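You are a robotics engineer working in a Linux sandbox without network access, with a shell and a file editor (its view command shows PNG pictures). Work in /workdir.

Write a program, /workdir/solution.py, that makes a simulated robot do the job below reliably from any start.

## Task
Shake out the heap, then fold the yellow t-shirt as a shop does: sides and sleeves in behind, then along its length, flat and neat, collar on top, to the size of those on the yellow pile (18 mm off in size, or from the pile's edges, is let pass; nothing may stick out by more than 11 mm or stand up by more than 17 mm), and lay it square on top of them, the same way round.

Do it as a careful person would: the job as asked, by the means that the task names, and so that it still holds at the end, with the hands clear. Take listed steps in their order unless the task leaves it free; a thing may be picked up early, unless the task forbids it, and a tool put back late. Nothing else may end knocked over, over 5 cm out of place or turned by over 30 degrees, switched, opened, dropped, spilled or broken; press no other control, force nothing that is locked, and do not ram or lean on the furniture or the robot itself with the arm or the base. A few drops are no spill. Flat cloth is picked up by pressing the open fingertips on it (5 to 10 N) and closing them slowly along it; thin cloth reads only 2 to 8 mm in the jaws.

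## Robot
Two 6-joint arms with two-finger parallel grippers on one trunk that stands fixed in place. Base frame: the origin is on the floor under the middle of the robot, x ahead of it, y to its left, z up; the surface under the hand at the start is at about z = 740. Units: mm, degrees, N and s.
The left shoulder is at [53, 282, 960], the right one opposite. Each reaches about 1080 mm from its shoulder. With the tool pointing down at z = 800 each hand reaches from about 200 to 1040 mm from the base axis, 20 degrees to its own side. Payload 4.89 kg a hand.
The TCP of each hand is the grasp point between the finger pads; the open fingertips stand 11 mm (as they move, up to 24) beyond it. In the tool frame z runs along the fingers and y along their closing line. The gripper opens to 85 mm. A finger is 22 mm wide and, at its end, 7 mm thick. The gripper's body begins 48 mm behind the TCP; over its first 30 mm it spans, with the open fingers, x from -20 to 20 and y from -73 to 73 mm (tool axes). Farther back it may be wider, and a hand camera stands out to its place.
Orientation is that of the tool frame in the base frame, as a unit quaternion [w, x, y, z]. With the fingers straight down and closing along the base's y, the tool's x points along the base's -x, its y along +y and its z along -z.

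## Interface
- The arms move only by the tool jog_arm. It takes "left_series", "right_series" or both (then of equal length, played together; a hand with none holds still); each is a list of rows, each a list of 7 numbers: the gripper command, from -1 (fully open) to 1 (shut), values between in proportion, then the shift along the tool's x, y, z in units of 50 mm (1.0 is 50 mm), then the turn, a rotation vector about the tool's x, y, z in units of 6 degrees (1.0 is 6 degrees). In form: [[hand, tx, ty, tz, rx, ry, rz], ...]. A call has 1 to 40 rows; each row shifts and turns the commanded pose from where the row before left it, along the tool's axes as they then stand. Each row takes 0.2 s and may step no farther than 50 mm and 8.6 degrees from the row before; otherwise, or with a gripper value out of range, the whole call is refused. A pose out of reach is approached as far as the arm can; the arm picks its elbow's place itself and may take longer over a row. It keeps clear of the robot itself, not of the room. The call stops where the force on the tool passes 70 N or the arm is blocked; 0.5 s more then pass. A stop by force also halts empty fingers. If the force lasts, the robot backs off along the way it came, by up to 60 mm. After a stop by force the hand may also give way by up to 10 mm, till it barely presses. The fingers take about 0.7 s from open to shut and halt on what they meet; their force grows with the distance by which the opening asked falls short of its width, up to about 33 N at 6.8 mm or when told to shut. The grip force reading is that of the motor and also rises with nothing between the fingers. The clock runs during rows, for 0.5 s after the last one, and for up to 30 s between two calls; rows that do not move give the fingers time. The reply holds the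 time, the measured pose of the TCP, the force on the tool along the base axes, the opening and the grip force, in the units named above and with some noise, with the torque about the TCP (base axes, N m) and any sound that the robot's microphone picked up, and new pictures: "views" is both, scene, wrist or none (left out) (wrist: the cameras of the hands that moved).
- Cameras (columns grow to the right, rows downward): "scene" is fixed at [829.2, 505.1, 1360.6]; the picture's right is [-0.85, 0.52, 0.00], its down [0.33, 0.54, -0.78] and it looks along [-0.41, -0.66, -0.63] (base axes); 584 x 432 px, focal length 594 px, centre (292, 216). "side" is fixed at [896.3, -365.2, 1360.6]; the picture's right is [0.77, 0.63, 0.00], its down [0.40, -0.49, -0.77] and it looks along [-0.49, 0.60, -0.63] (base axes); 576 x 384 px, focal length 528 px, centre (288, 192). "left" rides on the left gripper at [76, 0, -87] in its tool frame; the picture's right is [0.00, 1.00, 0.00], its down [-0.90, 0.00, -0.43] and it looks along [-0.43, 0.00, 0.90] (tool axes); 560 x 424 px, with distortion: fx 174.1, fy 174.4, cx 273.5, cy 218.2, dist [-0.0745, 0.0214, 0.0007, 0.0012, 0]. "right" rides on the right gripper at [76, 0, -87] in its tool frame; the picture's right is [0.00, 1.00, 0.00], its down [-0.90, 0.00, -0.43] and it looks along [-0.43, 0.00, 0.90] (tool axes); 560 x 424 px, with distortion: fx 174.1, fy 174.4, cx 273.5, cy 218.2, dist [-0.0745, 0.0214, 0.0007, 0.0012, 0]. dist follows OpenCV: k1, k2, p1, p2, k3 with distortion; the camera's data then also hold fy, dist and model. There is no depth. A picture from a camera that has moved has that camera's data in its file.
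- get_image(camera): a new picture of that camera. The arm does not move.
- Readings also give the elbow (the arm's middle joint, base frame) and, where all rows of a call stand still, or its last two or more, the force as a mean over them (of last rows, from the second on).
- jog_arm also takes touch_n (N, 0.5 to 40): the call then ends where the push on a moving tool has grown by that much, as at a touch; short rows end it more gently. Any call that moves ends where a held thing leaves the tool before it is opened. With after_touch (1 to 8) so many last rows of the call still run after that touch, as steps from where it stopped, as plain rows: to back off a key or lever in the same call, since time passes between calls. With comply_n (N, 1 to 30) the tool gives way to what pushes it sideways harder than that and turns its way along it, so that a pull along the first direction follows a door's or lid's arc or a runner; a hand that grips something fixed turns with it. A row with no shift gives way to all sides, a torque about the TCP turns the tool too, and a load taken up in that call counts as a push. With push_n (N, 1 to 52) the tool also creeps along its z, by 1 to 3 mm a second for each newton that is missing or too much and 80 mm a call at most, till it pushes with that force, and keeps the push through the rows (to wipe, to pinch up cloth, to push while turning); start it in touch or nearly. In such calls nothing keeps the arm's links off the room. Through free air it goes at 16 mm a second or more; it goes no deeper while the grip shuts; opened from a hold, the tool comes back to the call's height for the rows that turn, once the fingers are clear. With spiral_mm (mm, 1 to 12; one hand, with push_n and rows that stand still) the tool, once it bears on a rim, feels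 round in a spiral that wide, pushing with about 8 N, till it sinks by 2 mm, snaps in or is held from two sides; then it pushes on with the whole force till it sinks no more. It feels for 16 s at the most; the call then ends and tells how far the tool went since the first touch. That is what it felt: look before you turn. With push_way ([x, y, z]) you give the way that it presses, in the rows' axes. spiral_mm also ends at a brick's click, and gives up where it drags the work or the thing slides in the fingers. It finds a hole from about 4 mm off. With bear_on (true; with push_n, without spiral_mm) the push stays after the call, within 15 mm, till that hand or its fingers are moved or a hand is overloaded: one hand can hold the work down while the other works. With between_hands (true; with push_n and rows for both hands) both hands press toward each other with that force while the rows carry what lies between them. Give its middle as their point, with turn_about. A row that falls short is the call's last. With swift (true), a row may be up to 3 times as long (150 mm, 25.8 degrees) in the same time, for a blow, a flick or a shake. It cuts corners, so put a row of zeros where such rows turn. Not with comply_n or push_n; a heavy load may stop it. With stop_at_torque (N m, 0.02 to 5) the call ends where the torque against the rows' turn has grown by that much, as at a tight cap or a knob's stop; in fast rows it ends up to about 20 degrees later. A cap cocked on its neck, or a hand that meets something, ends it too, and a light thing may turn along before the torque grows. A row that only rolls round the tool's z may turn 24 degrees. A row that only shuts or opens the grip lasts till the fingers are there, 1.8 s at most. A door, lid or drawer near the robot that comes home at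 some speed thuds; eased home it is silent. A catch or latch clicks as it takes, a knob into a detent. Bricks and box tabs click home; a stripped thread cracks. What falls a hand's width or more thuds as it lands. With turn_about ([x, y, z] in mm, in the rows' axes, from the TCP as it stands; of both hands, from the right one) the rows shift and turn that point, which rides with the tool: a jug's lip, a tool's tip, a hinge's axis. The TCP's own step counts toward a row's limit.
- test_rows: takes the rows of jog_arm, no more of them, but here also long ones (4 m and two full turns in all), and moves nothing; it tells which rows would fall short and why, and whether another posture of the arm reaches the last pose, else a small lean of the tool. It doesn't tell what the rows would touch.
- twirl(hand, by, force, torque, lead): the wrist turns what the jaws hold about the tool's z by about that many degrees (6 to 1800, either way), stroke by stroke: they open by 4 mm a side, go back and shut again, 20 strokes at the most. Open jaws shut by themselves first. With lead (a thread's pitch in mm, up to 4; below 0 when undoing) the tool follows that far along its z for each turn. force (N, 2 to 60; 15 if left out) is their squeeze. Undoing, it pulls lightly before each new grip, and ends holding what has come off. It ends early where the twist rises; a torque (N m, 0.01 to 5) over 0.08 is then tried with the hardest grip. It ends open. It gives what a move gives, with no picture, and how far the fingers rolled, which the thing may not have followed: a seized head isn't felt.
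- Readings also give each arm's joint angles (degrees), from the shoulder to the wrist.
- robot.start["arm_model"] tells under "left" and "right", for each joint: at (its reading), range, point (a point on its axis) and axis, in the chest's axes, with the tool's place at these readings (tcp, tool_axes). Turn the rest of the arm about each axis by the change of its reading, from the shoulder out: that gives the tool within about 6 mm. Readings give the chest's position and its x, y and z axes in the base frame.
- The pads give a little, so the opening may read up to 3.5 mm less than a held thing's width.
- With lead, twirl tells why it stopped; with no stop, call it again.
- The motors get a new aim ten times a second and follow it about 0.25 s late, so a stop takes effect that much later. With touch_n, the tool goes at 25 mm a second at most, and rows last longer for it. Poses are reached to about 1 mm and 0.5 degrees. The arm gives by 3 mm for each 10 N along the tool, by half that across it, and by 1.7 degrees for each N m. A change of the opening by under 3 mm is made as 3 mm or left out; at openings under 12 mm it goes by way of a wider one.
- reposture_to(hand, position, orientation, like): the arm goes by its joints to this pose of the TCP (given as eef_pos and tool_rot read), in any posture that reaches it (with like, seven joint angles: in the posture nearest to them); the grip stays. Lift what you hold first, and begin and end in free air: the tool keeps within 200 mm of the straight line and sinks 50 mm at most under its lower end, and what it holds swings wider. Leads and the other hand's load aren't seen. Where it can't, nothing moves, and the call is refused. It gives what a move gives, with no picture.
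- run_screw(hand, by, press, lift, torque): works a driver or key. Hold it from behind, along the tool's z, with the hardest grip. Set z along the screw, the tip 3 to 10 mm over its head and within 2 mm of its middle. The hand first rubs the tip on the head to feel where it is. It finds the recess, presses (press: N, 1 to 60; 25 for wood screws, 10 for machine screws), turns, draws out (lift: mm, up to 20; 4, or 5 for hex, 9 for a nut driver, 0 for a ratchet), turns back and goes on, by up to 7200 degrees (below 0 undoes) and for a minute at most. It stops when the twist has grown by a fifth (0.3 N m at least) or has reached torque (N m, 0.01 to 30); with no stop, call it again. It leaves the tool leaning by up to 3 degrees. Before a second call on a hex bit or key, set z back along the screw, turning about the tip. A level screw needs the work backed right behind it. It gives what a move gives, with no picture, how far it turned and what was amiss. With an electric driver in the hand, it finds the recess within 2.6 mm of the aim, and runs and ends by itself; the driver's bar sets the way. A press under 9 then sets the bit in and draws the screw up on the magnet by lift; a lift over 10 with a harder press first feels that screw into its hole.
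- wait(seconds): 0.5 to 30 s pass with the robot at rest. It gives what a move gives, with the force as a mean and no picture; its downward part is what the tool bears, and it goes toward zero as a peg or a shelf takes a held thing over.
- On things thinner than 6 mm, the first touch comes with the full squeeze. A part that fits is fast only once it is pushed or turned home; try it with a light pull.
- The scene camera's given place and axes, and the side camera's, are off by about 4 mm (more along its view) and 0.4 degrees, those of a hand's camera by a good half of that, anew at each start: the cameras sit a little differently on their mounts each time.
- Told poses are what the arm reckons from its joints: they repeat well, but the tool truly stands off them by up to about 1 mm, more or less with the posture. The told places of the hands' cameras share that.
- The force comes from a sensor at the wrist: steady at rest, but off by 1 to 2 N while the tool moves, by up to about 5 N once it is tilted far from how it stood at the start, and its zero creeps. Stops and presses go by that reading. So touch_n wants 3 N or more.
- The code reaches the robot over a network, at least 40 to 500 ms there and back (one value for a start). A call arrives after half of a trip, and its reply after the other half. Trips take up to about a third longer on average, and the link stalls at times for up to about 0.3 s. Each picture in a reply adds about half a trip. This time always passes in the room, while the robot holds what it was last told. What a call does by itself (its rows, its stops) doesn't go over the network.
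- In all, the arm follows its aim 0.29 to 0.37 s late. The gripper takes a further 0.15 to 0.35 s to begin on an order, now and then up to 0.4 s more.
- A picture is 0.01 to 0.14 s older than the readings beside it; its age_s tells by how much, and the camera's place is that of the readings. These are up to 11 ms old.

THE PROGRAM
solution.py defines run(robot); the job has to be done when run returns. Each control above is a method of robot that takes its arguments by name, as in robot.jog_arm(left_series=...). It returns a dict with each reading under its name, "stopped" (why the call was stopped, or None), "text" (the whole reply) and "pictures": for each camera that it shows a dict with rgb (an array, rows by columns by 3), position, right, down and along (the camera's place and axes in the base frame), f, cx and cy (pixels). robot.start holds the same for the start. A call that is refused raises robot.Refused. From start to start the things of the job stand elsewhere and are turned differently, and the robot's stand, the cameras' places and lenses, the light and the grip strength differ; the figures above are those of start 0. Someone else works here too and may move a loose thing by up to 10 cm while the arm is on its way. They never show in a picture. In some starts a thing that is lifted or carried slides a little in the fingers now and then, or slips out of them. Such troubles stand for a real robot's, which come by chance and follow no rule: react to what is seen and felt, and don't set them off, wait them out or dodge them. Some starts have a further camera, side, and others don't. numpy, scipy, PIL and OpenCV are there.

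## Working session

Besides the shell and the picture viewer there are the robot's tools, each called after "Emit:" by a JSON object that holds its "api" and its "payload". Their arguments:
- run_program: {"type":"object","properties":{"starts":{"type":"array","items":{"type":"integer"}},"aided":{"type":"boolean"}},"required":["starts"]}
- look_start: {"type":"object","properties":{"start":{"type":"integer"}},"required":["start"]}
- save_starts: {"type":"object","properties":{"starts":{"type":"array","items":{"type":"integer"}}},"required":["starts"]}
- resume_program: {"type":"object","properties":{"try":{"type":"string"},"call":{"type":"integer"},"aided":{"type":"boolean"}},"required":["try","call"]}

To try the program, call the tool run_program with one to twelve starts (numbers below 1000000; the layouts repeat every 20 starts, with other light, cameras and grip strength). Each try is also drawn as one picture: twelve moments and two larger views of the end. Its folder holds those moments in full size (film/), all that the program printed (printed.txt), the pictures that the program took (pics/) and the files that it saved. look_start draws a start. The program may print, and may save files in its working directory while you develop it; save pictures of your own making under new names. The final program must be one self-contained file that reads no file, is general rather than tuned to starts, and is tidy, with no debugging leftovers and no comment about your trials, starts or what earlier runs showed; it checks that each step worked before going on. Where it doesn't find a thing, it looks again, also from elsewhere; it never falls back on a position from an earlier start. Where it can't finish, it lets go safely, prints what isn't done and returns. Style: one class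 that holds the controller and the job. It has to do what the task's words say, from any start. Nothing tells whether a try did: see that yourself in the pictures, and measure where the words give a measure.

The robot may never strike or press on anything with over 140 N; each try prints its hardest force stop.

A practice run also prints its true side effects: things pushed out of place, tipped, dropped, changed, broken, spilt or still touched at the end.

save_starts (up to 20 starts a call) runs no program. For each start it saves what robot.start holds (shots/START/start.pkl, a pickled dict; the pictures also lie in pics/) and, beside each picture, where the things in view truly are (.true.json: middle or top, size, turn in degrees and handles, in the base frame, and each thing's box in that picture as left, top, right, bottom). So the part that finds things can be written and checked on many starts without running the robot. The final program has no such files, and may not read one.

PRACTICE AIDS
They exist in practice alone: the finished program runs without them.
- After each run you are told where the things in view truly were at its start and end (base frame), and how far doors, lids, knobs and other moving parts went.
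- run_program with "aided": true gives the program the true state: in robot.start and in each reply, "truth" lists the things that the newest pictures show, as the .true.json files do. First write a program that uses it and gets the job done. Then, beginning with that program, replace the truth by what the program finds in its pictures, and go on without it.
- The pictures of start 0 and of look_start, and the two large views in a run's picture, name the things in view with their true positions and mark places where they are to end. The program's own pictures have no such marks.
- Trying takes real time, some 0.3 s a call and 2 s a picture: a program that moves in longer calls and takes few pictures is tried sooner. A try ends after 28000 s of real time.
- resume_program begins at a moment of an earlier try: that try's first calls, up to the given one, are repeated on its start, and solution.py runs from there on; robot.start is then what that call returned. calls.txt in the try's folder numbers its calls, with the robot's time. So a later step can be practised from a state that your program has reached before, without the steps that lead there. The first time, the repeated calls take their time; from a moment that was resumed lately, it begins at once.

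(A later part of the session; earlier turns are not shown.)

```bash
cd /workdir && for f in seq.py tops.py steps.sh lays.py dry.py fake.py off.py looks.py; do echo "#### $f"; cat tools/$f; done
```

```text
#### seq.py
"""usage: seq.py out tile_px first last run...  : one row per run of the top-down two-hand views"""
import sys,glob,os; sys.path.insert(0,'/workdir/tools')
from geo import *
def top(l,r,px,B):
    B=dict(B,res=(B['y1']-B['y0'])/px)
    cl,cr=load(l),load(r); a,b=ortho(cl,z=746,**B),ortho(cr,z=746,**B)
    mid=int((B['y1']-(cl['position'][1]+cr['position'][1])/2)/B['res']); b[:,:mid]=a[:,:mid]
    return b[:,:,::-1].copy()
def pairs(run):
    return [(l,l.replace('_left','_right')) for l in sorted(glob.glob(f'{run}/pics/*_left.png')) if os.path.exists(l.replace('_left','_right'))][2:]
if __name__=='__main__':
    out,px,first,last=sys.argv[1],int(sys.argv[2]),int(sys.argv[3]),int(sys.argv[4])
    B=dict(x0=310,x1=930,y0=-140,y1=520); rows=[]
    for run in sys.argv[5:]:
        ims=[]
        for l,r in pairs('runs/'+run)[first:last or None]:
            im=top(l,r,px,B); t=run.split('start')[1]+':'+os.path.basename(l)[:3]
            cv2.putText(im,t,(3,14),0,0.45,(0,0,0),3); cv2.putText(im,t,(3,14),0,0.45,(255,255,255),1); ims.append(im)
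        if ims: rows.append(np.hstack(ims))
    W=max(r.shape[1] for r in rows)
    cv2.imwrite(out,np.vstack([np.pad(r,((0,2),(0,W-r.shape[1]),(0,0))) for r in rows]))
#### tops.py
"""usage: tops.py out cols px run:pic ...   stitched top-down views of chosen looks"""
import sys; sys.path.insert(0,'/workdir/tools')
from seq import *
out,cols,px=sys.argv[1],int(sys.argv[2]),int(sys.argv[3]); B=dict(x0=310,x1=930,y0=-140,y1=520); ims=[]
for a in sys.argv[4:]:
    if a.startswith('B='): v=[float(x) for x in a[2:].split(',')]; B=dict(x0=v[0],x1=v[1],y0=v[2],y1=v[3]); continue
    r,n=a.split(':'); l=f'runs/{r}/pics/{int(n):03d}_left.png'; im=top(l,l.replace('_left','_right'),px,B)
    cv2.putText(im,a,(3,14),0,0.45,(0,0,0),3); cv2.putText(im,a,(3,14),0,0.45,(255,255,255),1); ims.append(im)
H=max(i.shape[0] for i in ims); ims=[np.pad(i,((0,H-i.shape[0]),(0,px-i.shape[1]),(0,0))) if i.shape[1]<=px else i[:,:px] for i in ims]
while len(ims)%cols: ims.append(ims[0]*0)
cv2.imwrite(out,np.vstack([np.hstack(ims[i:i+cols]) for i in range(0,len(ims),cols)]))
#### steps.sh
for r in "$@"; do echo "--$r $(grep -E "variant|> take|> fold|STOP|> let_go|> stack|> untuck|> mend|DONE" runs/$r/log.txt | sed -E "s/\[t=[0-9]+ c([0-9]+)\] > /\1:/; s/take_by_//; s/\[\[.*\]\]//; s/\[\]//; s/'//g; s/\{flip: (.)[a-z]+, scoop: (.)[a-z]+\}/\1\2/; s/(DONE t=[0-9]+).*/\1/" | cut -c1-110| tr -s ' \n' ' ')"; done
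#### lays.py
import re,sys,numpy as np,ast
for r in sys.argv[1:]:
    print('--',r); cur=''
    for l in open(f'runs/{r}/log.txt'):
        m=re.search(r'c(\d+)\] < (pinch|stretch) None w (\S+) (\S+) aim (\[.*?\]) (\[.*?\])',l)
        t=re.search(r'c(\d+)\] > take_(\w+)',l)
        if t: cur=f"c{t[1]} {t[2][-8:]}{' S' if 'scoop'+chr(39)+': True' in l else ''}"
        if m and 'corners' not in cur:
            a,b=np.array(ast.literal_eval(m[5])),np.array(ast.literal_eval(m[6])); cur+=f' {np.linalg.norm(a-b):.0f}'
        if '< find_shirt' in l and 'top_z' in l: tr=ast.literal_eval(l[l.index("{'own"):]); cur+=f" z{tr['top_z']-740:.0f} open{tr['lies_open']}"
        if '< find_body' in l: b=ast.literal_eval(l[l.index('{'):]); cur+=f" fit{b['fit']} {'UP' if b['face_up'] else 'dn'}"
        if '< measure_flat {' in l:
            f=ast.literal_eval(l[l.index('{'):]); i=lambda v:[int(x) for x in v]
            print('  ',cur,'L',i(f['lengths']),'W',i(f['widths']),'sl',round(f['slant']),'slv',[round(x/1000,1) for x in f.get('sleeves',[])],'hd',round(np.degrees(np.arctan2(f['ahead'][1],f['ahead'][0]))),i(f['collar']))
#### dry.py
import sys,time; sys.path.insert(0,'/workdir/tools')
from fake import *
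import main as M
from main import *
HALF=np.array([(177,0),(177,280),(205,270),(260,350),(150,435),(60,482),(0,468)],float)
def poly(P,blue=False):
    m=np.zeros(GRID.shape[:2],np.uint8); cv2.fillPoly(m,[np.rint((np.array(P,float)-CORNER)[:,::-1]/CELL).astype(np.int32)],1); m=m>0
    return SimpleNamespace(mask=m,points=GRID[m],blue=m&blue)
def flat(hem,turn,blue=False,half=HALF):
    P=np.r_[half,half[::-1]*[-1,1]]; up=direction(turn)
    return poly(np.array(hem)+P[:,1:]*up+P[:,:1]*left_of(up),blue)
f=ShirtFolder(Fake(10)); 
om=ShirtFolder.move
def mv(self,*legs,**k):
    path,_=self.plan(legs); r=min(map(room_at,path))
    if r<20: print('  room %.0f'%r,[ {h:p.round().tolist() for h,p in l.items()} for l in legs][-1])
    om(self,*legs,**k)
ShirtFolder.move=mv
for n in ('take_side',):
    def mk(n,g):
        def w(self,*a,**k):
            r=g(self,*a,**k); print('    ',n,k,'->',r); return r
        return w
    setattr(ShirtFolder,n,mk(n,getattr(ShirtFolder,n)))
ShirtFolder.look=lambda self,goals,height=6,via=(): (self.move(*via,goals),[])[1]
cur=[None]
ShirtFolder.shirt_in=lambda self,v: cur[0]
def step(name,fn):
    t=f.robot.t; c=time.process_time(); print('==',name)
    try: r=fn()
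    except RuntimeError as e: print('  ERR',e); r=None
    print('   %.0f s, cpu %.1f'%(f.robot.t-t,time.process_time()-c)); f.holding=set(); return r
if __name__=='__main__':
  for clear in (-80,-8):
    f.clear=clear; lane=f.lane=float(np.clip(clear+240,185,230)); print('################ lane',lane)
    heap=poly([(511,206),(571,55),(718,72),(637,240)]); cur[0]=poly([(380,130),(880,100),(600,250)]); f.find_shirt()
    ends=step('far',lambda:f.take_by_far_corners(heap))
    for s in (1,-1):
        cur[0]=poly([(780,lane+260),(780,lane-260),(440,lane+s*90)]); f.find_shirt()
        step('trail corner %d'%s,lambda:f.take_by_trailing_corner(cur[0],[np.array([770,lane+250]),np.array([770,lane-250])]))
    for hem,turn in (((625,clear+480),-90),((625,clear),90),((835,lane),180),((370,lane),0)):
        cur[0]=flat(hem,turn,False); f.find_shirt(); b=f.find_body(cur[0]); fl=f.measure_flat(cur[0],b); print(round(b.fit,2),b.hem.round(),heading(b.up),b.face_up,f.lies_ready(b,fl,0),fl.sleeves)
        step(f'open {turn}',lambda:f.turn_over(cur[0],b))
    f.pile=SimpleNamespace(middle=np.array([598,-388.]),turn=-12,length=244,width=215)
    from piles import pile
    for hem,turn in (((600,clear+490),-82),((660,clear+490),-98),((600,clear),82),((660,clear),98)):
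        print('#### fold',hem,turn); up=direction(turn); hem=np.array(hem,float); L=left_of(up)
        cur[0]=flat(hem,turn); f.find_shirt(); fl=f.measure_flat(cur[0],f.find_body(cur[0])); step('sides',lambda:f.fold_sides(cur[0],fl))
        cur[0]=poly([hem+107*L,hem-107*L,hem+480*up-107*L,hem+480*up+107*L]); mid=step('length',lambda:f.fold_length(cur[0],fl.ahead))
        cur[0]=poly([hem+236*up+107*L,hem+236*up-107*L,hem+480*up-107*L,hem+480*up+107*L])
        for s in (16,11) if clear<-50 else (14,):
            p=pile(s); f.pile.middle=np.array(p['centre'][:2]); f.pile.turn=p['yaw']+90
            step('stack %d'%s,lambda:f.stack(f.measure_packet(hem+358*up,fl.ahead)))
#### fake.py
"""Kinematic stand-in for the robot: checks rows, reach and joint limits, draws a given outline."""
import sys,pickle; sys.path.insert(0,'/workdir/tools'); sys.path.insert(0,'/workdir/src')
import numpy as np, kin
from scipy.spatial.transform import Rotation as Rot
class Fake:
    class Refused(Exception): pass
    def __init__(s,start=0,verbose=True):
        s.start=pickle.load(open(f'/workdir/shots/{start}/start.pkl','rb')); s.st=dict(s.start); s.t=0; s.verbose=verbose
        s.q={h:np.array(s.start[h+'_joint angles'])[kin.IDX] for h in ('left','right')}
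    def jog_arm(s,**k):
        for h in ('left','right'):
            rows=k.get(h+'_series')
            if rows is None: continue
            assert 1<=len(rows)<=40
            p=np.array(s.st[h+'_eef_pos'],float); w,x,y,z=s.st[h+'_tool_rot']; R=Rot.from_quat([x,y,z,w]).as_matrix(); m=3 if k.get('swift') else 1
            worst=0;jump=0
            for r in rows:
                r=np.array(r,float); assert abs(r[0])<=1 and np.linalg.norm(r[1:4])<=m and np.linalg.norm(r[4:])*6<=8.6*m,r
                p=p+R@r[1:4]*50; R=R@Rot.from_rotvec(r[4:]*6,degrees=True).as_matrix()
                q,e=kin.ik(h,p,R,s.q[h]); worst=max(worst,e); jump=max(jump,abs(q-s.q[h]).max()); s.q[h]=q
            if worst>2 or jump>25*m: print('  !!',h,'ik err %.0f jump %.0f'%(worst,jump),p.round(),s.q[h].round())
            x,y,z,w=Rot.from_matrix(R).as_quat(); s.st[h+'_eef_pos']=p.tolist(); s.st[h+'_tool_rot']=[w,x,y,z]
            s.st[h+'_width']=max(3,(1-rows[-1][0])*42.5); n=len(rows)
        s.t+=n*0.2+1.0; s.st['t']=s.t; s.st['stopped']=None
        return dict(s.st)
#### off.py
"""Offline: run the program's vision on saved pictures."""
import sys,glob,os; sys.path.insert(0,'/workdir/tools'); sys.path.insert(0,'/workdir/src')
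import geo, numpy as np, cv2
from main import *
from seq import pairs
def folder(run):
    f=ShirtFolder.__new__(ShirtFolder); f.wood={}; f.tray=np.zeros(GRID.shape[:2],bool); f.lane=200
    l=sorted(glob.glob(f'{run}/pics/*_left.png')); r=sorted(glob.glob(f'{run}/pics/*_right.png'))
    for h,p in (('left',l[1]),('right',r[1])): view(f,p,h,14)
    return f
def view(f,p,h,height=6):
    c=geo.load(p); f.state={'pictures':{h:c}}; return f.top_down(h,height)
def shirt(f,l,r,height=6):
    f.tray[:,:int((-110+660)/2)]=True
    return f.shirt_in([view(f,l,'left',height),view(f,r,'right',height)])
#### looks.py
import sys,pickle; sys.path.insert(0,'/workdir/src')
from main import *
def looks():
    for k,v in pickle.load(open('/workdir/tmp/looks.pkl','rb')).items():
        un=lambda b: np.unpackbits(b)[:GRID.shape[0]*GRID.shape[1]].reshape(GRID.shape[:2])>0
        m=un(v['mask']); yield k[0].split('/')[1].replace('_start','.')+':'+k[1],SimpleNamespace(mask=m,points=GRID[m],blue=un(v['blue'])),v['truth']
```

```bash
cd /workdir && python3 tools/seq.py tmp/m.png 150 0 12 020_start{0,1,2,3,4,5,6,7,9,11,13,16} && bash tools/steps.sh 020_start{0,1,2,3,4,5,6,7,9,11,13,16}
```

```text
--020_start0 variant 0 6:far_corners 27:trailing_corner 27:take_side TF 36:take_side TF STOP c39 stopped in row 15 (right hand): the arm was blocked; the commanded pose is now the measured one [ 39:let_go 42:far_corners 63:trailing_corner 63:take_side TF 72:take_side TF 77:let_go 81:far_corners 
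--020_start1 variant 1 6:far_corners 28:trailing_corner 28:take_side TF 37:take_side TF STOP c40 stopped in row 16 (right hand): the arm was blocked; the commanded pose is now the measured one [ 40:let_go 43:far_corners 64:trailing_corner 64:take_side TF 73:take_side TT STOP c76 stopped in row 17 (right hand): the arm was blocked; the commanded pose is now the measured one [ 76:let_go 79:far_corners 
--020_start2 variant 0 6:far_corners 27:trailing_corner 27:take_side TF 36:take_side TT 45:take_side TT 53:take_side TT 61:take_side TT 69:take_side TF 77:take_side TF 85:take_side TF 
--020_start3 variant 0 6:far_corners 27:trailing_corner 27:take_side TF 36:take_side TT 44:take_side TT 52:take_side TT 60:take_side TT 68:take_side TT 76:take_side TT 78:let_go 80:take_side TT 88:take_side TT 96:take_side TF 
--020_start4 variant 0 6:far_corners 27:trailing_corner 27:take_side TF 35:take_side TF 43:take_side TT 45:let_go 47:take_side TT 55:take_side TT 63:take_side TT 71:take_side TT 79:take_side TT 87:take_side TT 95:take_side TF 103:take_side TF 
--020_start5 variant 0 6:far_corners 27:trailing_corner 27:take_side TF 36:take_side TT 45:take_side TF 54:take_side TT 63:take_side TF 72:take_side TF 76:let_go 80:far_corners 
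--020_start6 variant 0 6:far_corners 27:trailing_corner 27:take_side TF 36:take_side TT 45:take_side TF 54:take_side TT 62:take_side TT 70:take_side TT 78:take_side TF 86:take_side TF 94:take_side TT 
--020_start7 variant 0 6:far_corners 27:take_side TF 36:take_side TT 44:take_side TT 52:fold_side [1] 57:fold_side [-1] 62:fold_length 67:stack DONE t=299 
--020_start9 variant 0 6:far_corners 27:trailing_corner 27:take_side TF 35:take_side TT 44:take_side TT 52:take_side TT 60:take_side TT 68:take_side TT 76:take_side TF 84:take_side TF 92:take_side TF 
--020_start11 variant 1 6:far_corners 28:take_side TT 37:take_side TT 45:take_side TT 54:take_side TT 62:take_side TT 70:take_side TT 78:take_side TT 86:take_side TT 94:take_side TT 102:take_side TT 
--020_start13 variant 1 6:far_corners 27:trailing_corner 27:take_side TF 36:take_side TT 44:take_side TT 52:take_side TT 60:take_side TF 68:take_side TF 76:take_side TF 84:take_side TF 92:take_side TF 
--020_start16 variant 1 6:far_corners 27:trailing_corner 27:take_side TF 36:take_side TF 45:take_side TF 54:take_side TT 63:take_side TF 72:take_side TF 81:take_side TF 89:take_side TF 98:take_side TF 
```

View /workdir/tmp/m.png

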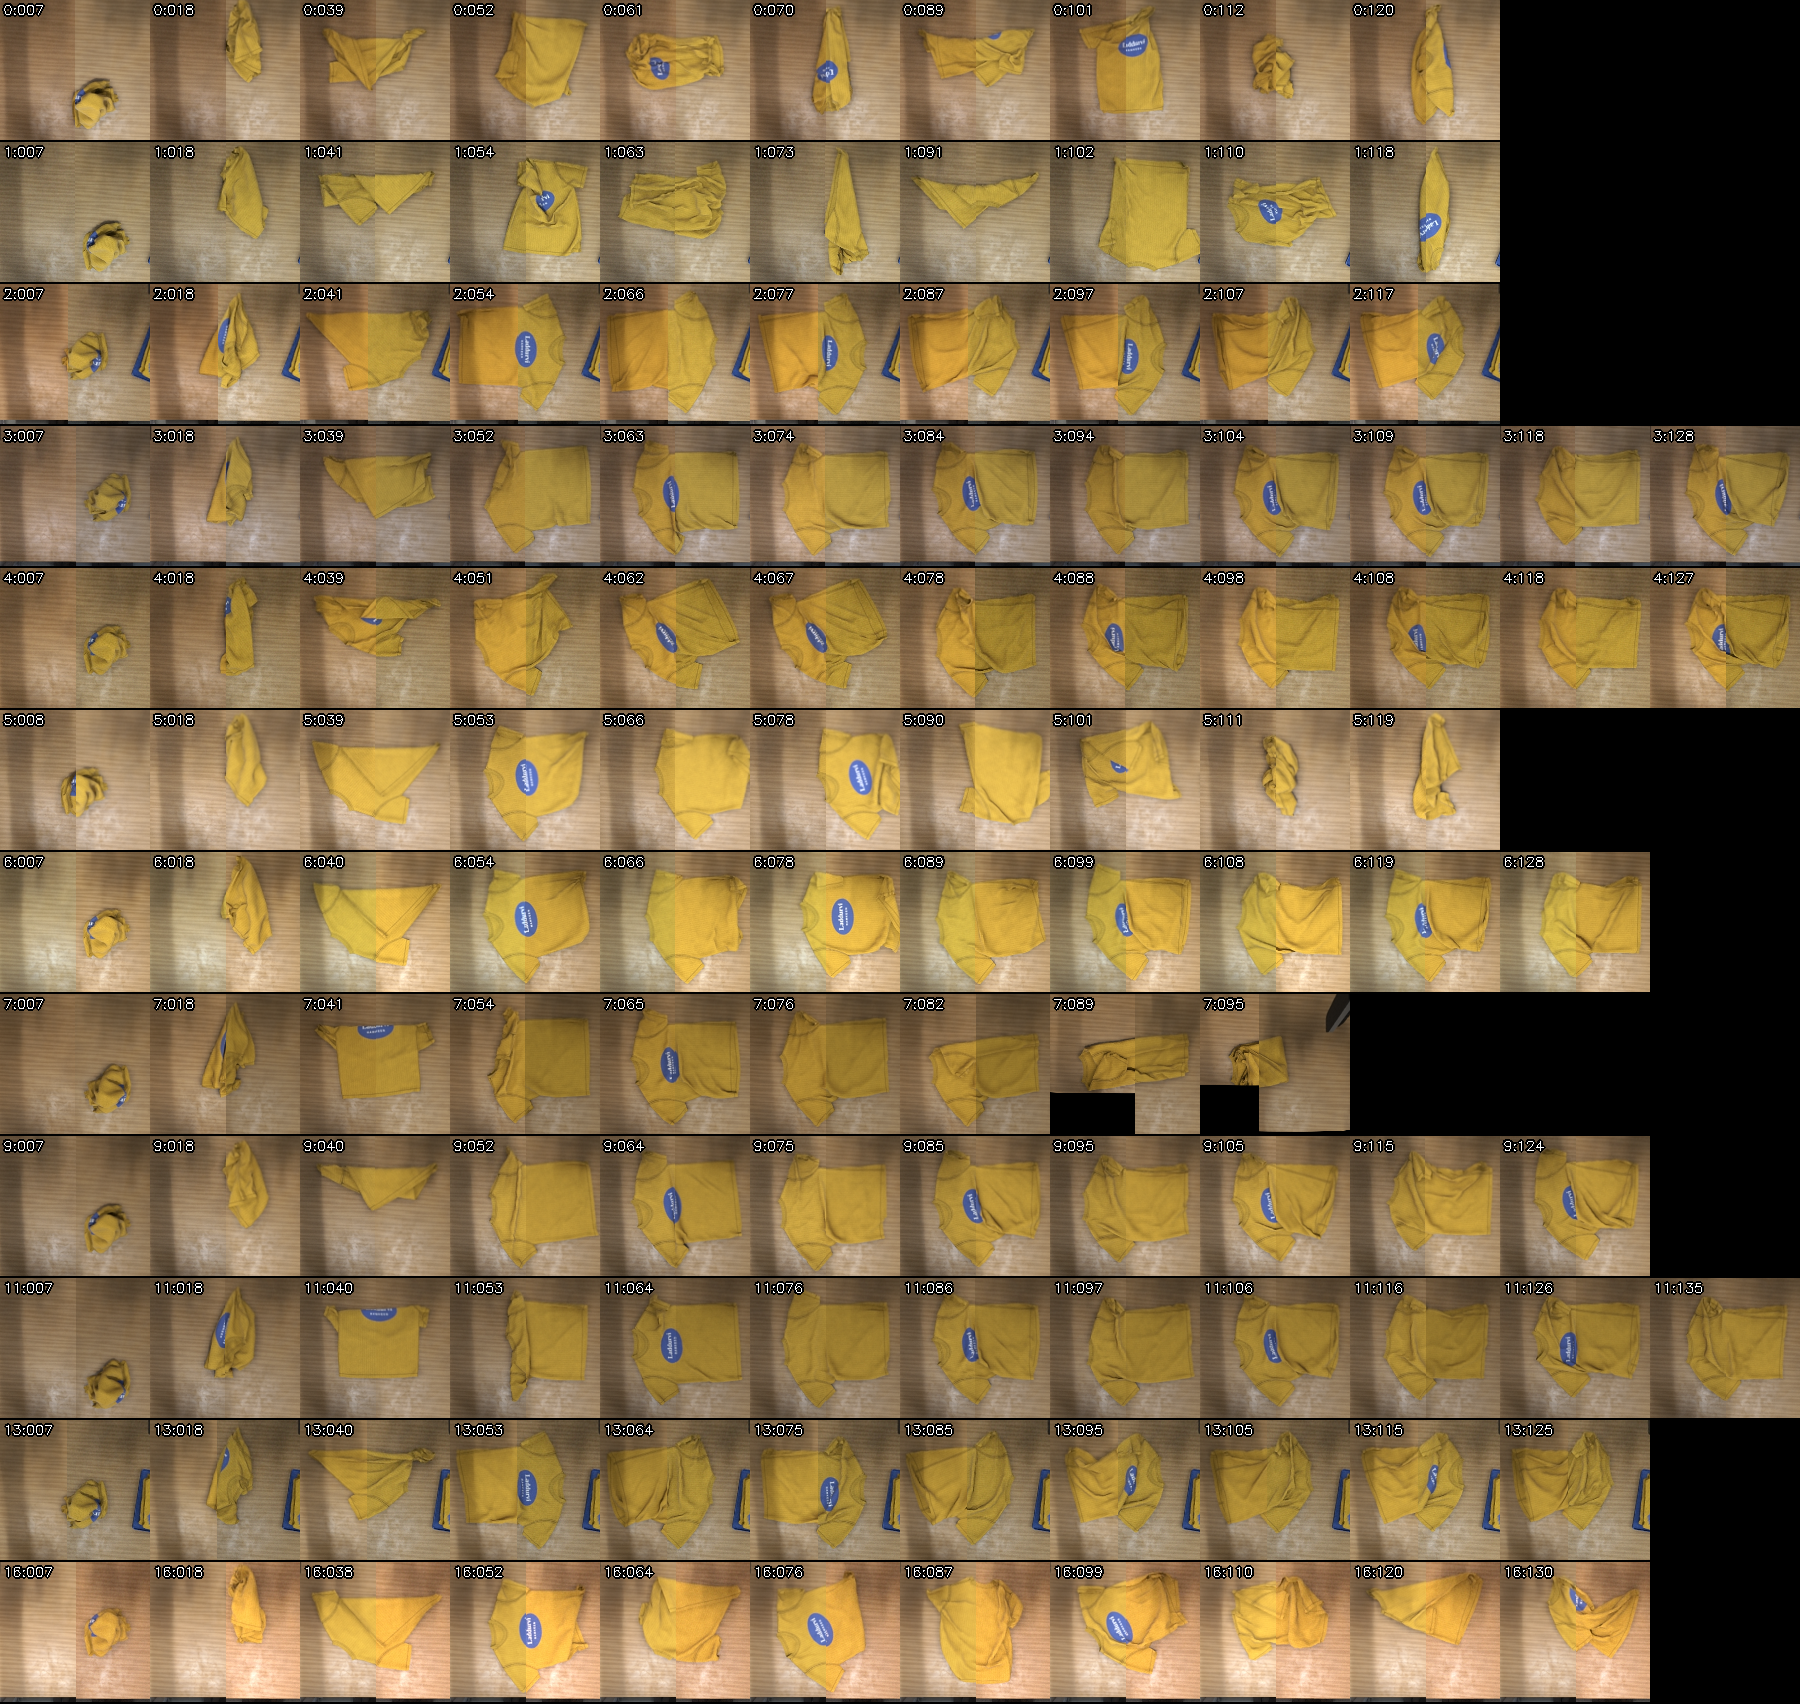

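```bash
cd /workdir && python3 tools/tops.py tmp/m.png 4 440 020_start5:39 020_start5:53 020_start6:40 020_start6:54 020_start16:38 020_start16:52 020_start2:41 020_start2:54 020_start13:40 020_start13:53 020_start3:39 020_start3:52; python3 tools/lays.py 020_start{2,5,6,16,13,3} | cut -c1-150; grep -h "find_shirt" runs/020_start5/log.txt | head -5 | cut -c1-420
```

```text
-- 020_start2
   c27 side 348 374 z25 open0.9 fit0.94 UP L [468, 462, 462] W [340, 327] sl 3 slv [6.8, 4.0] hd 88 [643, 15]
   c36 side S 334 386 z24 open0.95 fit0.95 dn L [475, 474, 463] W [329, 334] sl 6 slv [7.3, 7.0] hd 90 [637, 9]
   c45 side S 319 390 z52 open0.88 fit0.86 UP L [417, 441, 366] W [410, 332] sl -38 slv [15.3, 2.8] hd 114 [740, 29]
   c53 side S 290 360 z30 open0.82 fit0.83 dn L [457, 470, 462] W [290, 322] sl 0 slv [3.9, 0.0] hd 101 [709, 5]
   c61 side S 290 360 z38 open0.82 fit0.76 UP L [460, 419, 374] W [370, 320] sl -7 slv [5.3, 7.8] hd 88 [605, 14]
   c69 side 257 328 z35 open0.74 fit0.78 dn L [419, 429, 418] W [299, 316] sl -7 slv [2.9, 0.2] hd 102 [698, 23]
   c77 side 264 334 z42 open0.76 fit0.78 UP L [436, 424, 404] W [323, 317] sl -8 slv [2.9, 1.3] hd 97 [677, 17]
-- 020_start5
   c27 side 344 371 z33 open0.83 fit0.81 UP L [379, 429, 469] W [342, 305] sl 2 slv [3.9, 7.2] hd -80 [603, 359]
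   c36 side S 271 288 z33 open0.77 fit0.77 dn L [361, 413, 391] W [343, 302] sl 1 slv [2.1, 7.6] hd -80 [613, 267]
   c45 side 235 255 z37 open0.71 fit0.82 UP L [353, 381, 345] W [360, 328] sl 24 slv [0.2, 6.1] hd -20 [469, 125]
   c54 side S 286 303 z30 open0.73 fit0.78 dn L [379, 412, 353] W [364, 308] sl -26 slv [2.0, 0.4] hd -178 [853, 70]
-- 020_start6
   c27 side 351 384 z34 open0.88 fit0.89 UP L [425, 452, 476] W [343, 316] sl 0 slv [4.0, 7.2] hd -78 [599, 362]
   c36 side S 312 334 z36 open0.83 fit0.8 dn L [393, 403, 439] W [346, 325] sl -4 slv [4.9, 7.1] hd -80 [595, 311]
   c45 side 263 291 z41 open0.8 fit0.88 UP L [429, 421, 411] W [342, 320] sl 4 slv [0.3, 7.2] hd -87 [643, 293]
   c54 side S 298 368 z31 open0.88 fit0.87 dn L [448, 443, 464] W [333, 313] sl -3 slv [4.0, 6.0] hd -79 [583, 353]
   c62 side S 320 390 z33 open0.88 fit0.82 UP L [441, 445, 428] W [362, 327] sl 21 slv [0.0, 12.1] hd -102 [702, 354]
   c70 side S 244 314 z36 open0.81 fit0.79 dn L [449, 446, 432] W [289, 307] sl 4 slv [0.0, 6.2] hd -95 [660, 346]
   c78 side 321 390 z38 open0.85 fit0.79 UP L [393, 447, 470] W [316, 316] sl -7 slv [5.0, 5.7] hd -79 [592, 349]
   c86 side 252 322 z43 open0.8 fit0.8 dn L [418, 424, 432] W [296, 321] sl 2 slv [1.0, 5.9] hd -88 [633, 335]
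-- 020_start16
   c27 side 321 347 z37 open0.79 fit0.76 UP L [489, 417, 400] W [393, 351] sl 12 slv [0.1, 5.3] hd -22 [417, 251]
   c45 side 299 321 z28 open0.76 fit0.81 UP L [484, 402, 388] W [373, 342] sl 8 slv [0.0, 3.1] hd -4 [412, 241]
   c54 side S 287 321 z41 open0.79 fit0.76 dn L [425, 452, 428] W [371, 325] sl 19 slv [0.9, 1.2] hd 4 [402, 166]
   c63 side 297 323 z45 open0.75 fit0.71 UP L [421, 428, 384] W [383, 292] sl -30 slv [6.2, 0.2] hd 109 [761, -54]
   c81 side 334 404 z33 open0.52 fit0.64 dn L [383, 433, 460] W [241, 315] sl -1 slv [0.0, 0.0] hd -92 [749, 410]
-- 020_start13
   c27 side 336 368 z32 open0.89 fit0.9 UP L [479, 454, 433] W [332, 324] sl 2 slv [6.9, 4.8] hd 89 [633, 15]
   c36 side S 326 396 z33 open0.88 fit0.87 dn L [472, 458, 427] W [320, 326] sl 9 slv [6.7, 4.0] hd 88 [626, 21]
   c44 side S 267 336 z48 open0.84 fit0.86 UP L [462, 451, 441] W [318, 313] sl 0 slv [6.6, 2.2] hd 88 [626, 12]
   c52 side S 314 384 z36 open0.82 fit0.76 dn L [429, 439, 413] W [365, 317] sl -24 slv [10.8, 0.1] hd 109 [733, 34]
   c60 side 222 292 z47 open0.7 fit0.72 dn L [405, 407, 402] W [295, 310] sl -14 slv [2.9, 0.1] hd 103 [707, 26]
   c68 side 258 328 z36 open0.73 fit0.78 dn L [431, 428, 406] W [320, 317] sl -10 slv [1.5, 1.1] hd 99 [684, 28]
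   c76 side 258 328 z37 open0.73 fit0.76 dn L [428, 414, 390] W [336, 325] sl -12 slv [2.2, 0.2] hd 101 [699, 21]
   c84 side 252 322 z37 open0.72 fit0.73 dn L [418, 432, 404] W [295, 317] sl -13 slv [2.4, 0.0] hd 103 [713, 31]
-- 020_start3
   c27 side 311 350 z30 open0.89 fit0.95 dn L [444, 435, 400] W [345, 339] sl 18 slv [0.5, 17.7] hd -102 [719, 329]
   c36 side S 328 398 z35 open0.92 fit0.95 UP L [434, 457, 468] W [337, 337] sl -9 slv [6.9, 4.8] hd -81 [593, 364]
   c44 side S 287 356 z37 open0.9 fit0.91 dn L [449, 469, 469] W [326, 328] sl -3 slv [2.8, 7.1] hd -85 [618, 376]
   c52 side S 325 394 z33 open0.89 fit0.89 UP L [424, 453, 464] W [332, 328] sl -6 slv [5.0, 6.0] hd -79 [596, 366]
   c60 side S 281 350 z29 open0.86 fit0.89 dn L [441, 443, 464] W [328, 323] sl -2 slv [2.2, 6.5] hd -85 [620, 366]
   c68 side S 317 388 z37 open0.87 fit0.84 UP L [407, 447, 474] W [322, 334] sl -10 slv [4.9, 5.5] hd -78 [580, 357]
   c76 side S z37 open0.86 fit0.82 UP L [394, 445, 428] W [381, 322] sl 31 slv [0.8, 13.3] hd -102 [696, 361]
   c80 side S 265 334 z38 open0.81 fit0.84 dn L [445, 446, 443] W [309, 317] sl 7 slv [0.0, 4.2] hd -92 [657, 355]
   c88 side S 310 380 z37 open0.83 fit0.75 UP L [411, 433, 428] W [365, 312] sl 26 slv [0.3, 13.1] hd -101 [697, 354]
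[t=16 c6] < find_shirt {} {'own_corners': [[496.0, 165.0, 742.0], [572.0, 183.0, 741.0], [594.0, 62.0, 741.0], [516.0, 233.0, 744.0]], 'neck': [668.0, 107.0, 741.0], 'top_z': 868.0, 'lies_open': 0.17, 'corners': [[468.0, 228.0, 744.0], [549.0, 60.0, 746.0], [674.0, 94.0, 750.0], [615.0, 245.0, 750.0]]}
[t=41 c13] < find_shirt {} {'own_corners': [[683.0, 179.0, 748.0], [509.0, 92.0, 749.0], [558.0, 114.0, 741.0], [859.0, 114.0, 755.0]], 'neck': [707.0, 146.0, 755.0], 'top_z': 806.0, 'lies_open': 0.27, 'corners': [[509.0, 92.0, 749.0], [602.0, 19.0, 747.0], [896.0, 104.0, 767.0], [871.0, 162.0, 761.0]]}
[t=100 c27] < find_shirt {} {'own_corners': [[556.0, 156.0, 758.0], [785.0, -93.0, 748.0], [435.0, 68.0, 748.0], [786.0, 467.0, 750.0]], 'neck': [535.0, 337.0, 742.0], 'top_z': 770.0, 'lies_open': 0.67, 'corners': [[437.0, 58.0, 747.0], [785.0, -93.0, 748.0], [796.0, 467.0, 746.0], [560.0, 392.0, 742.0]]}
[t=139 c36] < find_shirt {} {'own_corners': [[576.0, 50.0, 742.0], [829.0, -81.0, 757.0], [835.0, 315.0, 754.0], [357.0, 208.0, 746.0]], 'neck': [607.0, 352.0, 742.0], 'top_z': 773.0, 'lies_open': 0.83, 'corners': [[351.0, 199.0, 747.0], [829.0, -81.0, 757.0], [853.0, 311.0, 750.0], [547.0, 358.0, 744.0]]}
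[t=169 c45] < find_shirt {} {'own_corners': [[740.0, -33.0, 753.0], [553.0, -74.0, 741.0], [370.0, 111.0, 741.0], [799.0, 232.0, 751.0]], 'neck': [615.0, 260.0, 742.0], 'top_z': 773.0, 'lies_open': 0.77, 'corners': [[501.0, -95.0, 748.0], [815.0, -86.0, 754.0], [840.0, 237.0, 744.0], [405.0, 144.0, 742.0]]}
```

View /workdir/tmp/m.png

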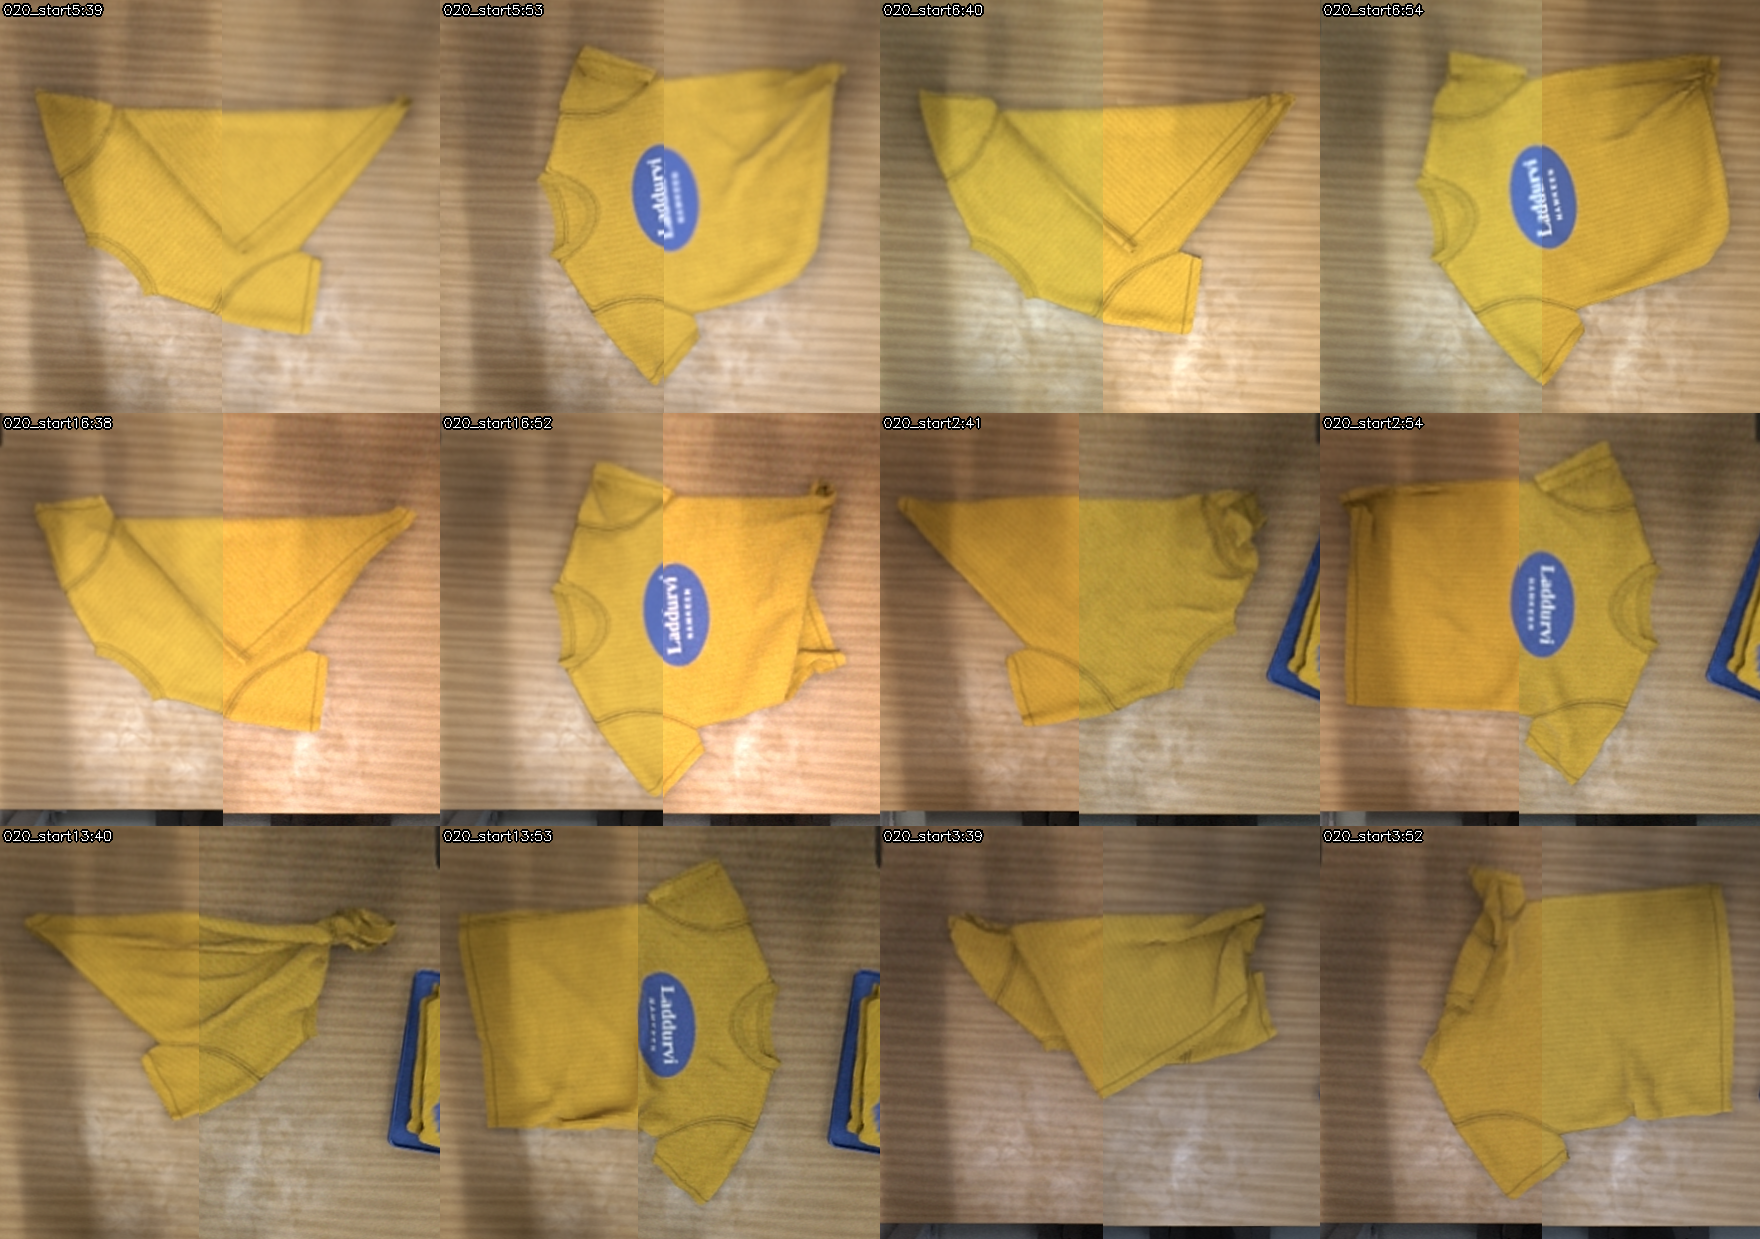

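```bash
cd /workdir && sed -n '/c52\]/,$p' runs/020_start7/log.txt | cut -c1-420; grep measure_pile runs/020_start7/log.txt | head -1; ls runs/020_start7/pics | tail -32 | grep png | tr '\n' ' '; cat tools/dataset.py
```

```text
[t=201 c52] < find_shirt {} {'own_corners': [[801.0, -76.0, 754.0], [538.0, -76.0, 742.0], [353.0, 233.0, 742.0], [843.0, 296.0, 755.0]], 'neck': [598.0, 371.0, 742.0], 'top_z': 771.0, 'lies_open': 0.91, 'corners': [[353.0, 233.0, 742.0], [499.0, -90.0, 744.0], [823.0, -72.0, 743.0], [856.0, 311.0, 744.0]]}
[t=201 c52] < find_body {'fit': 0.93, 'hem': [647.0, -78.0], 'up': [-0.05, 1.0], 'corners': [[502.0, -80.0], [816.0, -70.0]], 'face_up': False} 
[t=201 c52] < measure_flat {'collar': [598.0, 380.0], 'ahead': [0.14, -0.99], 'lengths': [448.0, 465.0, 476.0], 'widths': [331.0, 331.0], 'slant': -2.12, 'sleeves': [4040.0, 7212.0]} 
[t=201 c52] < lies_ready True 
[t=201 c52] > fold_side [1] 
[t=208 c54] < pinch None w 3.7 3.9 aim [826.0, 301.0, 2.0] [794.0, -49.0, 2.0] 
[t=219 c57] < find_shirt {} {'own_corners': [[697.0, -88.0, 747.0], [540.0, -77.0, 742.0], [354.0, 233.0, 742.0], [571.0, 255.0, 757.0]], 'neck': [598.0, 372.0, 742.0], 'top_z': 778.0, 'lies_open': 0.7, 'corners': [[354.0, 233.0, 742.0], [501.0, -90.0, 743.0], [756.0, -79.0, 747.0], [653.0, 393.0, 747.0]]}
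[t=219 c57] < side_errors [[82.0, 152.0, 53.0, 62.0, 56.0], [-10.0, -6.0, -5.0, -7.0, -14.0]] 
[t=219 c57] > fold_side [-1] 
[t=228 c59] < pinch None w 2.8 3.2 aim [380.0, 225.0, 2.0] [524.0, -59.0, 2.0] 
[t=239 c62] < look_at_folded {} {'own_corners': [[698.0, -88.0, 746.0], [589.0, -68.0, 754.0], [658.0, 268.0, 765.0], [573.0, 259.0, 753.0]], 'neck': [600.0, 372.0, 742.0], 'top_z': 778.0, 'lies_open': 0.49, 'corners': [[516.0, 351.0, 756.0], [589.0, -87.0, 752.0], [756.0, -79.0, 747.0], [693.0, 364.0, 757.0]]}
[t=239 c62] < side_errors [[-12.0, -11.0, -14.0, -9.0, -13.0], [-8.0, -4.0, -4.0, -5.0, -13.0]] 
[t=239 c62] > fold_length [[0.14, -0.99]] 
[t=247 c64] < pinch None w 6.0 2.8 aim [723.0, -51.0, 5.0] [595.0, -48.0, 6.0] 
[t=258 c67] < look_at_folded {} {'own_corners': [[636.0, 362.0, 770.0], [538.0, 326.0, 760.0], [658.0, 269.0, 760.0], [573.0, 261.0, 750.0]], 'neck': [602.0, 373.0, 742.0], 'top_z': 795.0, 'lies_open': 0.26, 'corners': [[515.0, 355.0, 751.0], [548.0, 131.0, 773.0], [726.0, 160.0, 769.0], [689.0, 369.0, 746.0]]}
[t=258 c67] < measure_packet {'middle': [618.0, 260.0], 'turn': -81.76, 'length': 235.73, 'width': 195.46, 'grips': [[704.0, 154.0], [568.0, 134.0]]} 
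[t=258 c67] > stack [] 
[t=268 c69] < pinch None w 8.7 8.7 aim [698.0, 189.0, 9.0] [566.0, 169.0, 9.0] 
[t=299 c78] < measure_pile {'middle': [496.0, -312.0], 'turn': -15.79, 'length': 269.67, 'width': 215.4} 
DONE t=299 {'own_corners': [[576.0, -274.0, 787.0], [526.0, -403.0, 799.0], [524.0, -290.0, 790.0], [502.0, -345.0, 803.0]], 'neck': [609.0, -336.0, 780.0], 'top_z': 825.0, 'lies_open': 0.28, 'corners': [[351.0, -358.0, 804.0], [567.0, -429.0, 789.0], [624.0, -262.0, 789.0], [411.0, -181.0, 808.0]]}
pat -100 50 [405.0, -229.0, 48.0]
pat -100 -50 [377.0, -326.0, 45.0]
pat 0 0 [487.0, -306.0, 50.0]
PATTED {'own_corners': [[578.0, -274.0, 787.0], [527.0, -403.0, 799.0], [525.0, -290.0, 790.0], [504.0, -344.0, 797.0]], 'neck': [609.0, -336.0, 780.0], 'top_z': 820.0, 'lies_open': 0.29, 'corners': [[345.0, -354.0, 795.0], [567.0, -429.0, 789.0], [624.0, -263.0, 789.0], [403.0, -182.0, 804.0]]}
END t=319 {'own_corners': [[578.0, -274.0, 787.0], [527.0, -403.0, 799.0], [525.0, -290.0, 790.0], [504.0, -344.0, 797.0]], 'neck': [609.0, -336.0, 780.0], 'top_z': 820.0, 'lies_open': 0.29, 'corners': [[345.0, -354.0, 795.0], [567.0, -429.0, 789.0], [624.0, -263.0, 789.0], [403.0, -182.0, 804.0]]}
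PILE {'name': 'folded yellow t-shirt', 'centre': [484.0, -303.0, 775.0], 'size': [215.0, 244.0, 21.0], 'yaw': -105.0, 'tilt': 0, 'foot_top_z': [765.0, 785.0]}
[t=12 c5] < measure_pile {'middle': [487.0, -306.0], 'turn': -16.11, 'length': 238.65, 'width': 210.19} 
054_right.png 065_left.png 065_right.png 076_left.png 076_right.png 082_left.png 082_right.png 089_left.png 089_right.png 095_left.png 095_right.png 105_right.png 106_right.png 107_right.png 109_right.png 120_right.png import sys,re,ast,pickle,os; sys.path.insert(0,'/workdir/tools')
from off import *
path='/workdir/tmp/looks.pkl'
D=pickle.load(open(path,'rb')) if os.path.exists(path) else {}
for r in sorted(glob.glob('runs/0*_start*')):
    if not os.path.exists(r+'/log.txt') or any(k[0]==r for k in D): continue
    lines=open(r+'/log.txt').read().split('\n')
    looks=[(i,l) for i,l in enumerate(lines) if '< find_shirt' in l or '< look_at_folded' in l]
    P=pairs(r)
    allp=[(l,l.replace('_left','_right')) for l in sorted(glob.glob(f'{r}/pics/*_left.png')) if os.path.exists(l.replace('_left','_right'))]
    if len(P)!=len(looks): print('skip',r,len(P),len(looks)); continue
    f=folder(r)
    tray=f.agreed([view(f,allp[1][1],'right',14)])
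    parts=[p for p in blobs(tray[0]) if (p&tray[2]).sum()>0.15*p.sum()]
    f.tray=cv2.dilate(parts[0].astype(np.uint8),np.ones((9,9),np.uint8))>0
    for (i,l),(a,b) in zip(looks,P):
        if "{'own" not in l or 'find_body' not in lines[i+1]: continue
        s=f.shirt_in([view(f,a,'left'),view(f,b,'right')])
        D[(r,os.path.basename(a)[:3])]=dict(mask=np.packbits(s.mask),blue=np.packbits(s.blue),truth=ast.literal_eval(l[l.index("{'own"):]))
pickle.dump(D,open(path,'wb')); print(len(D))
```

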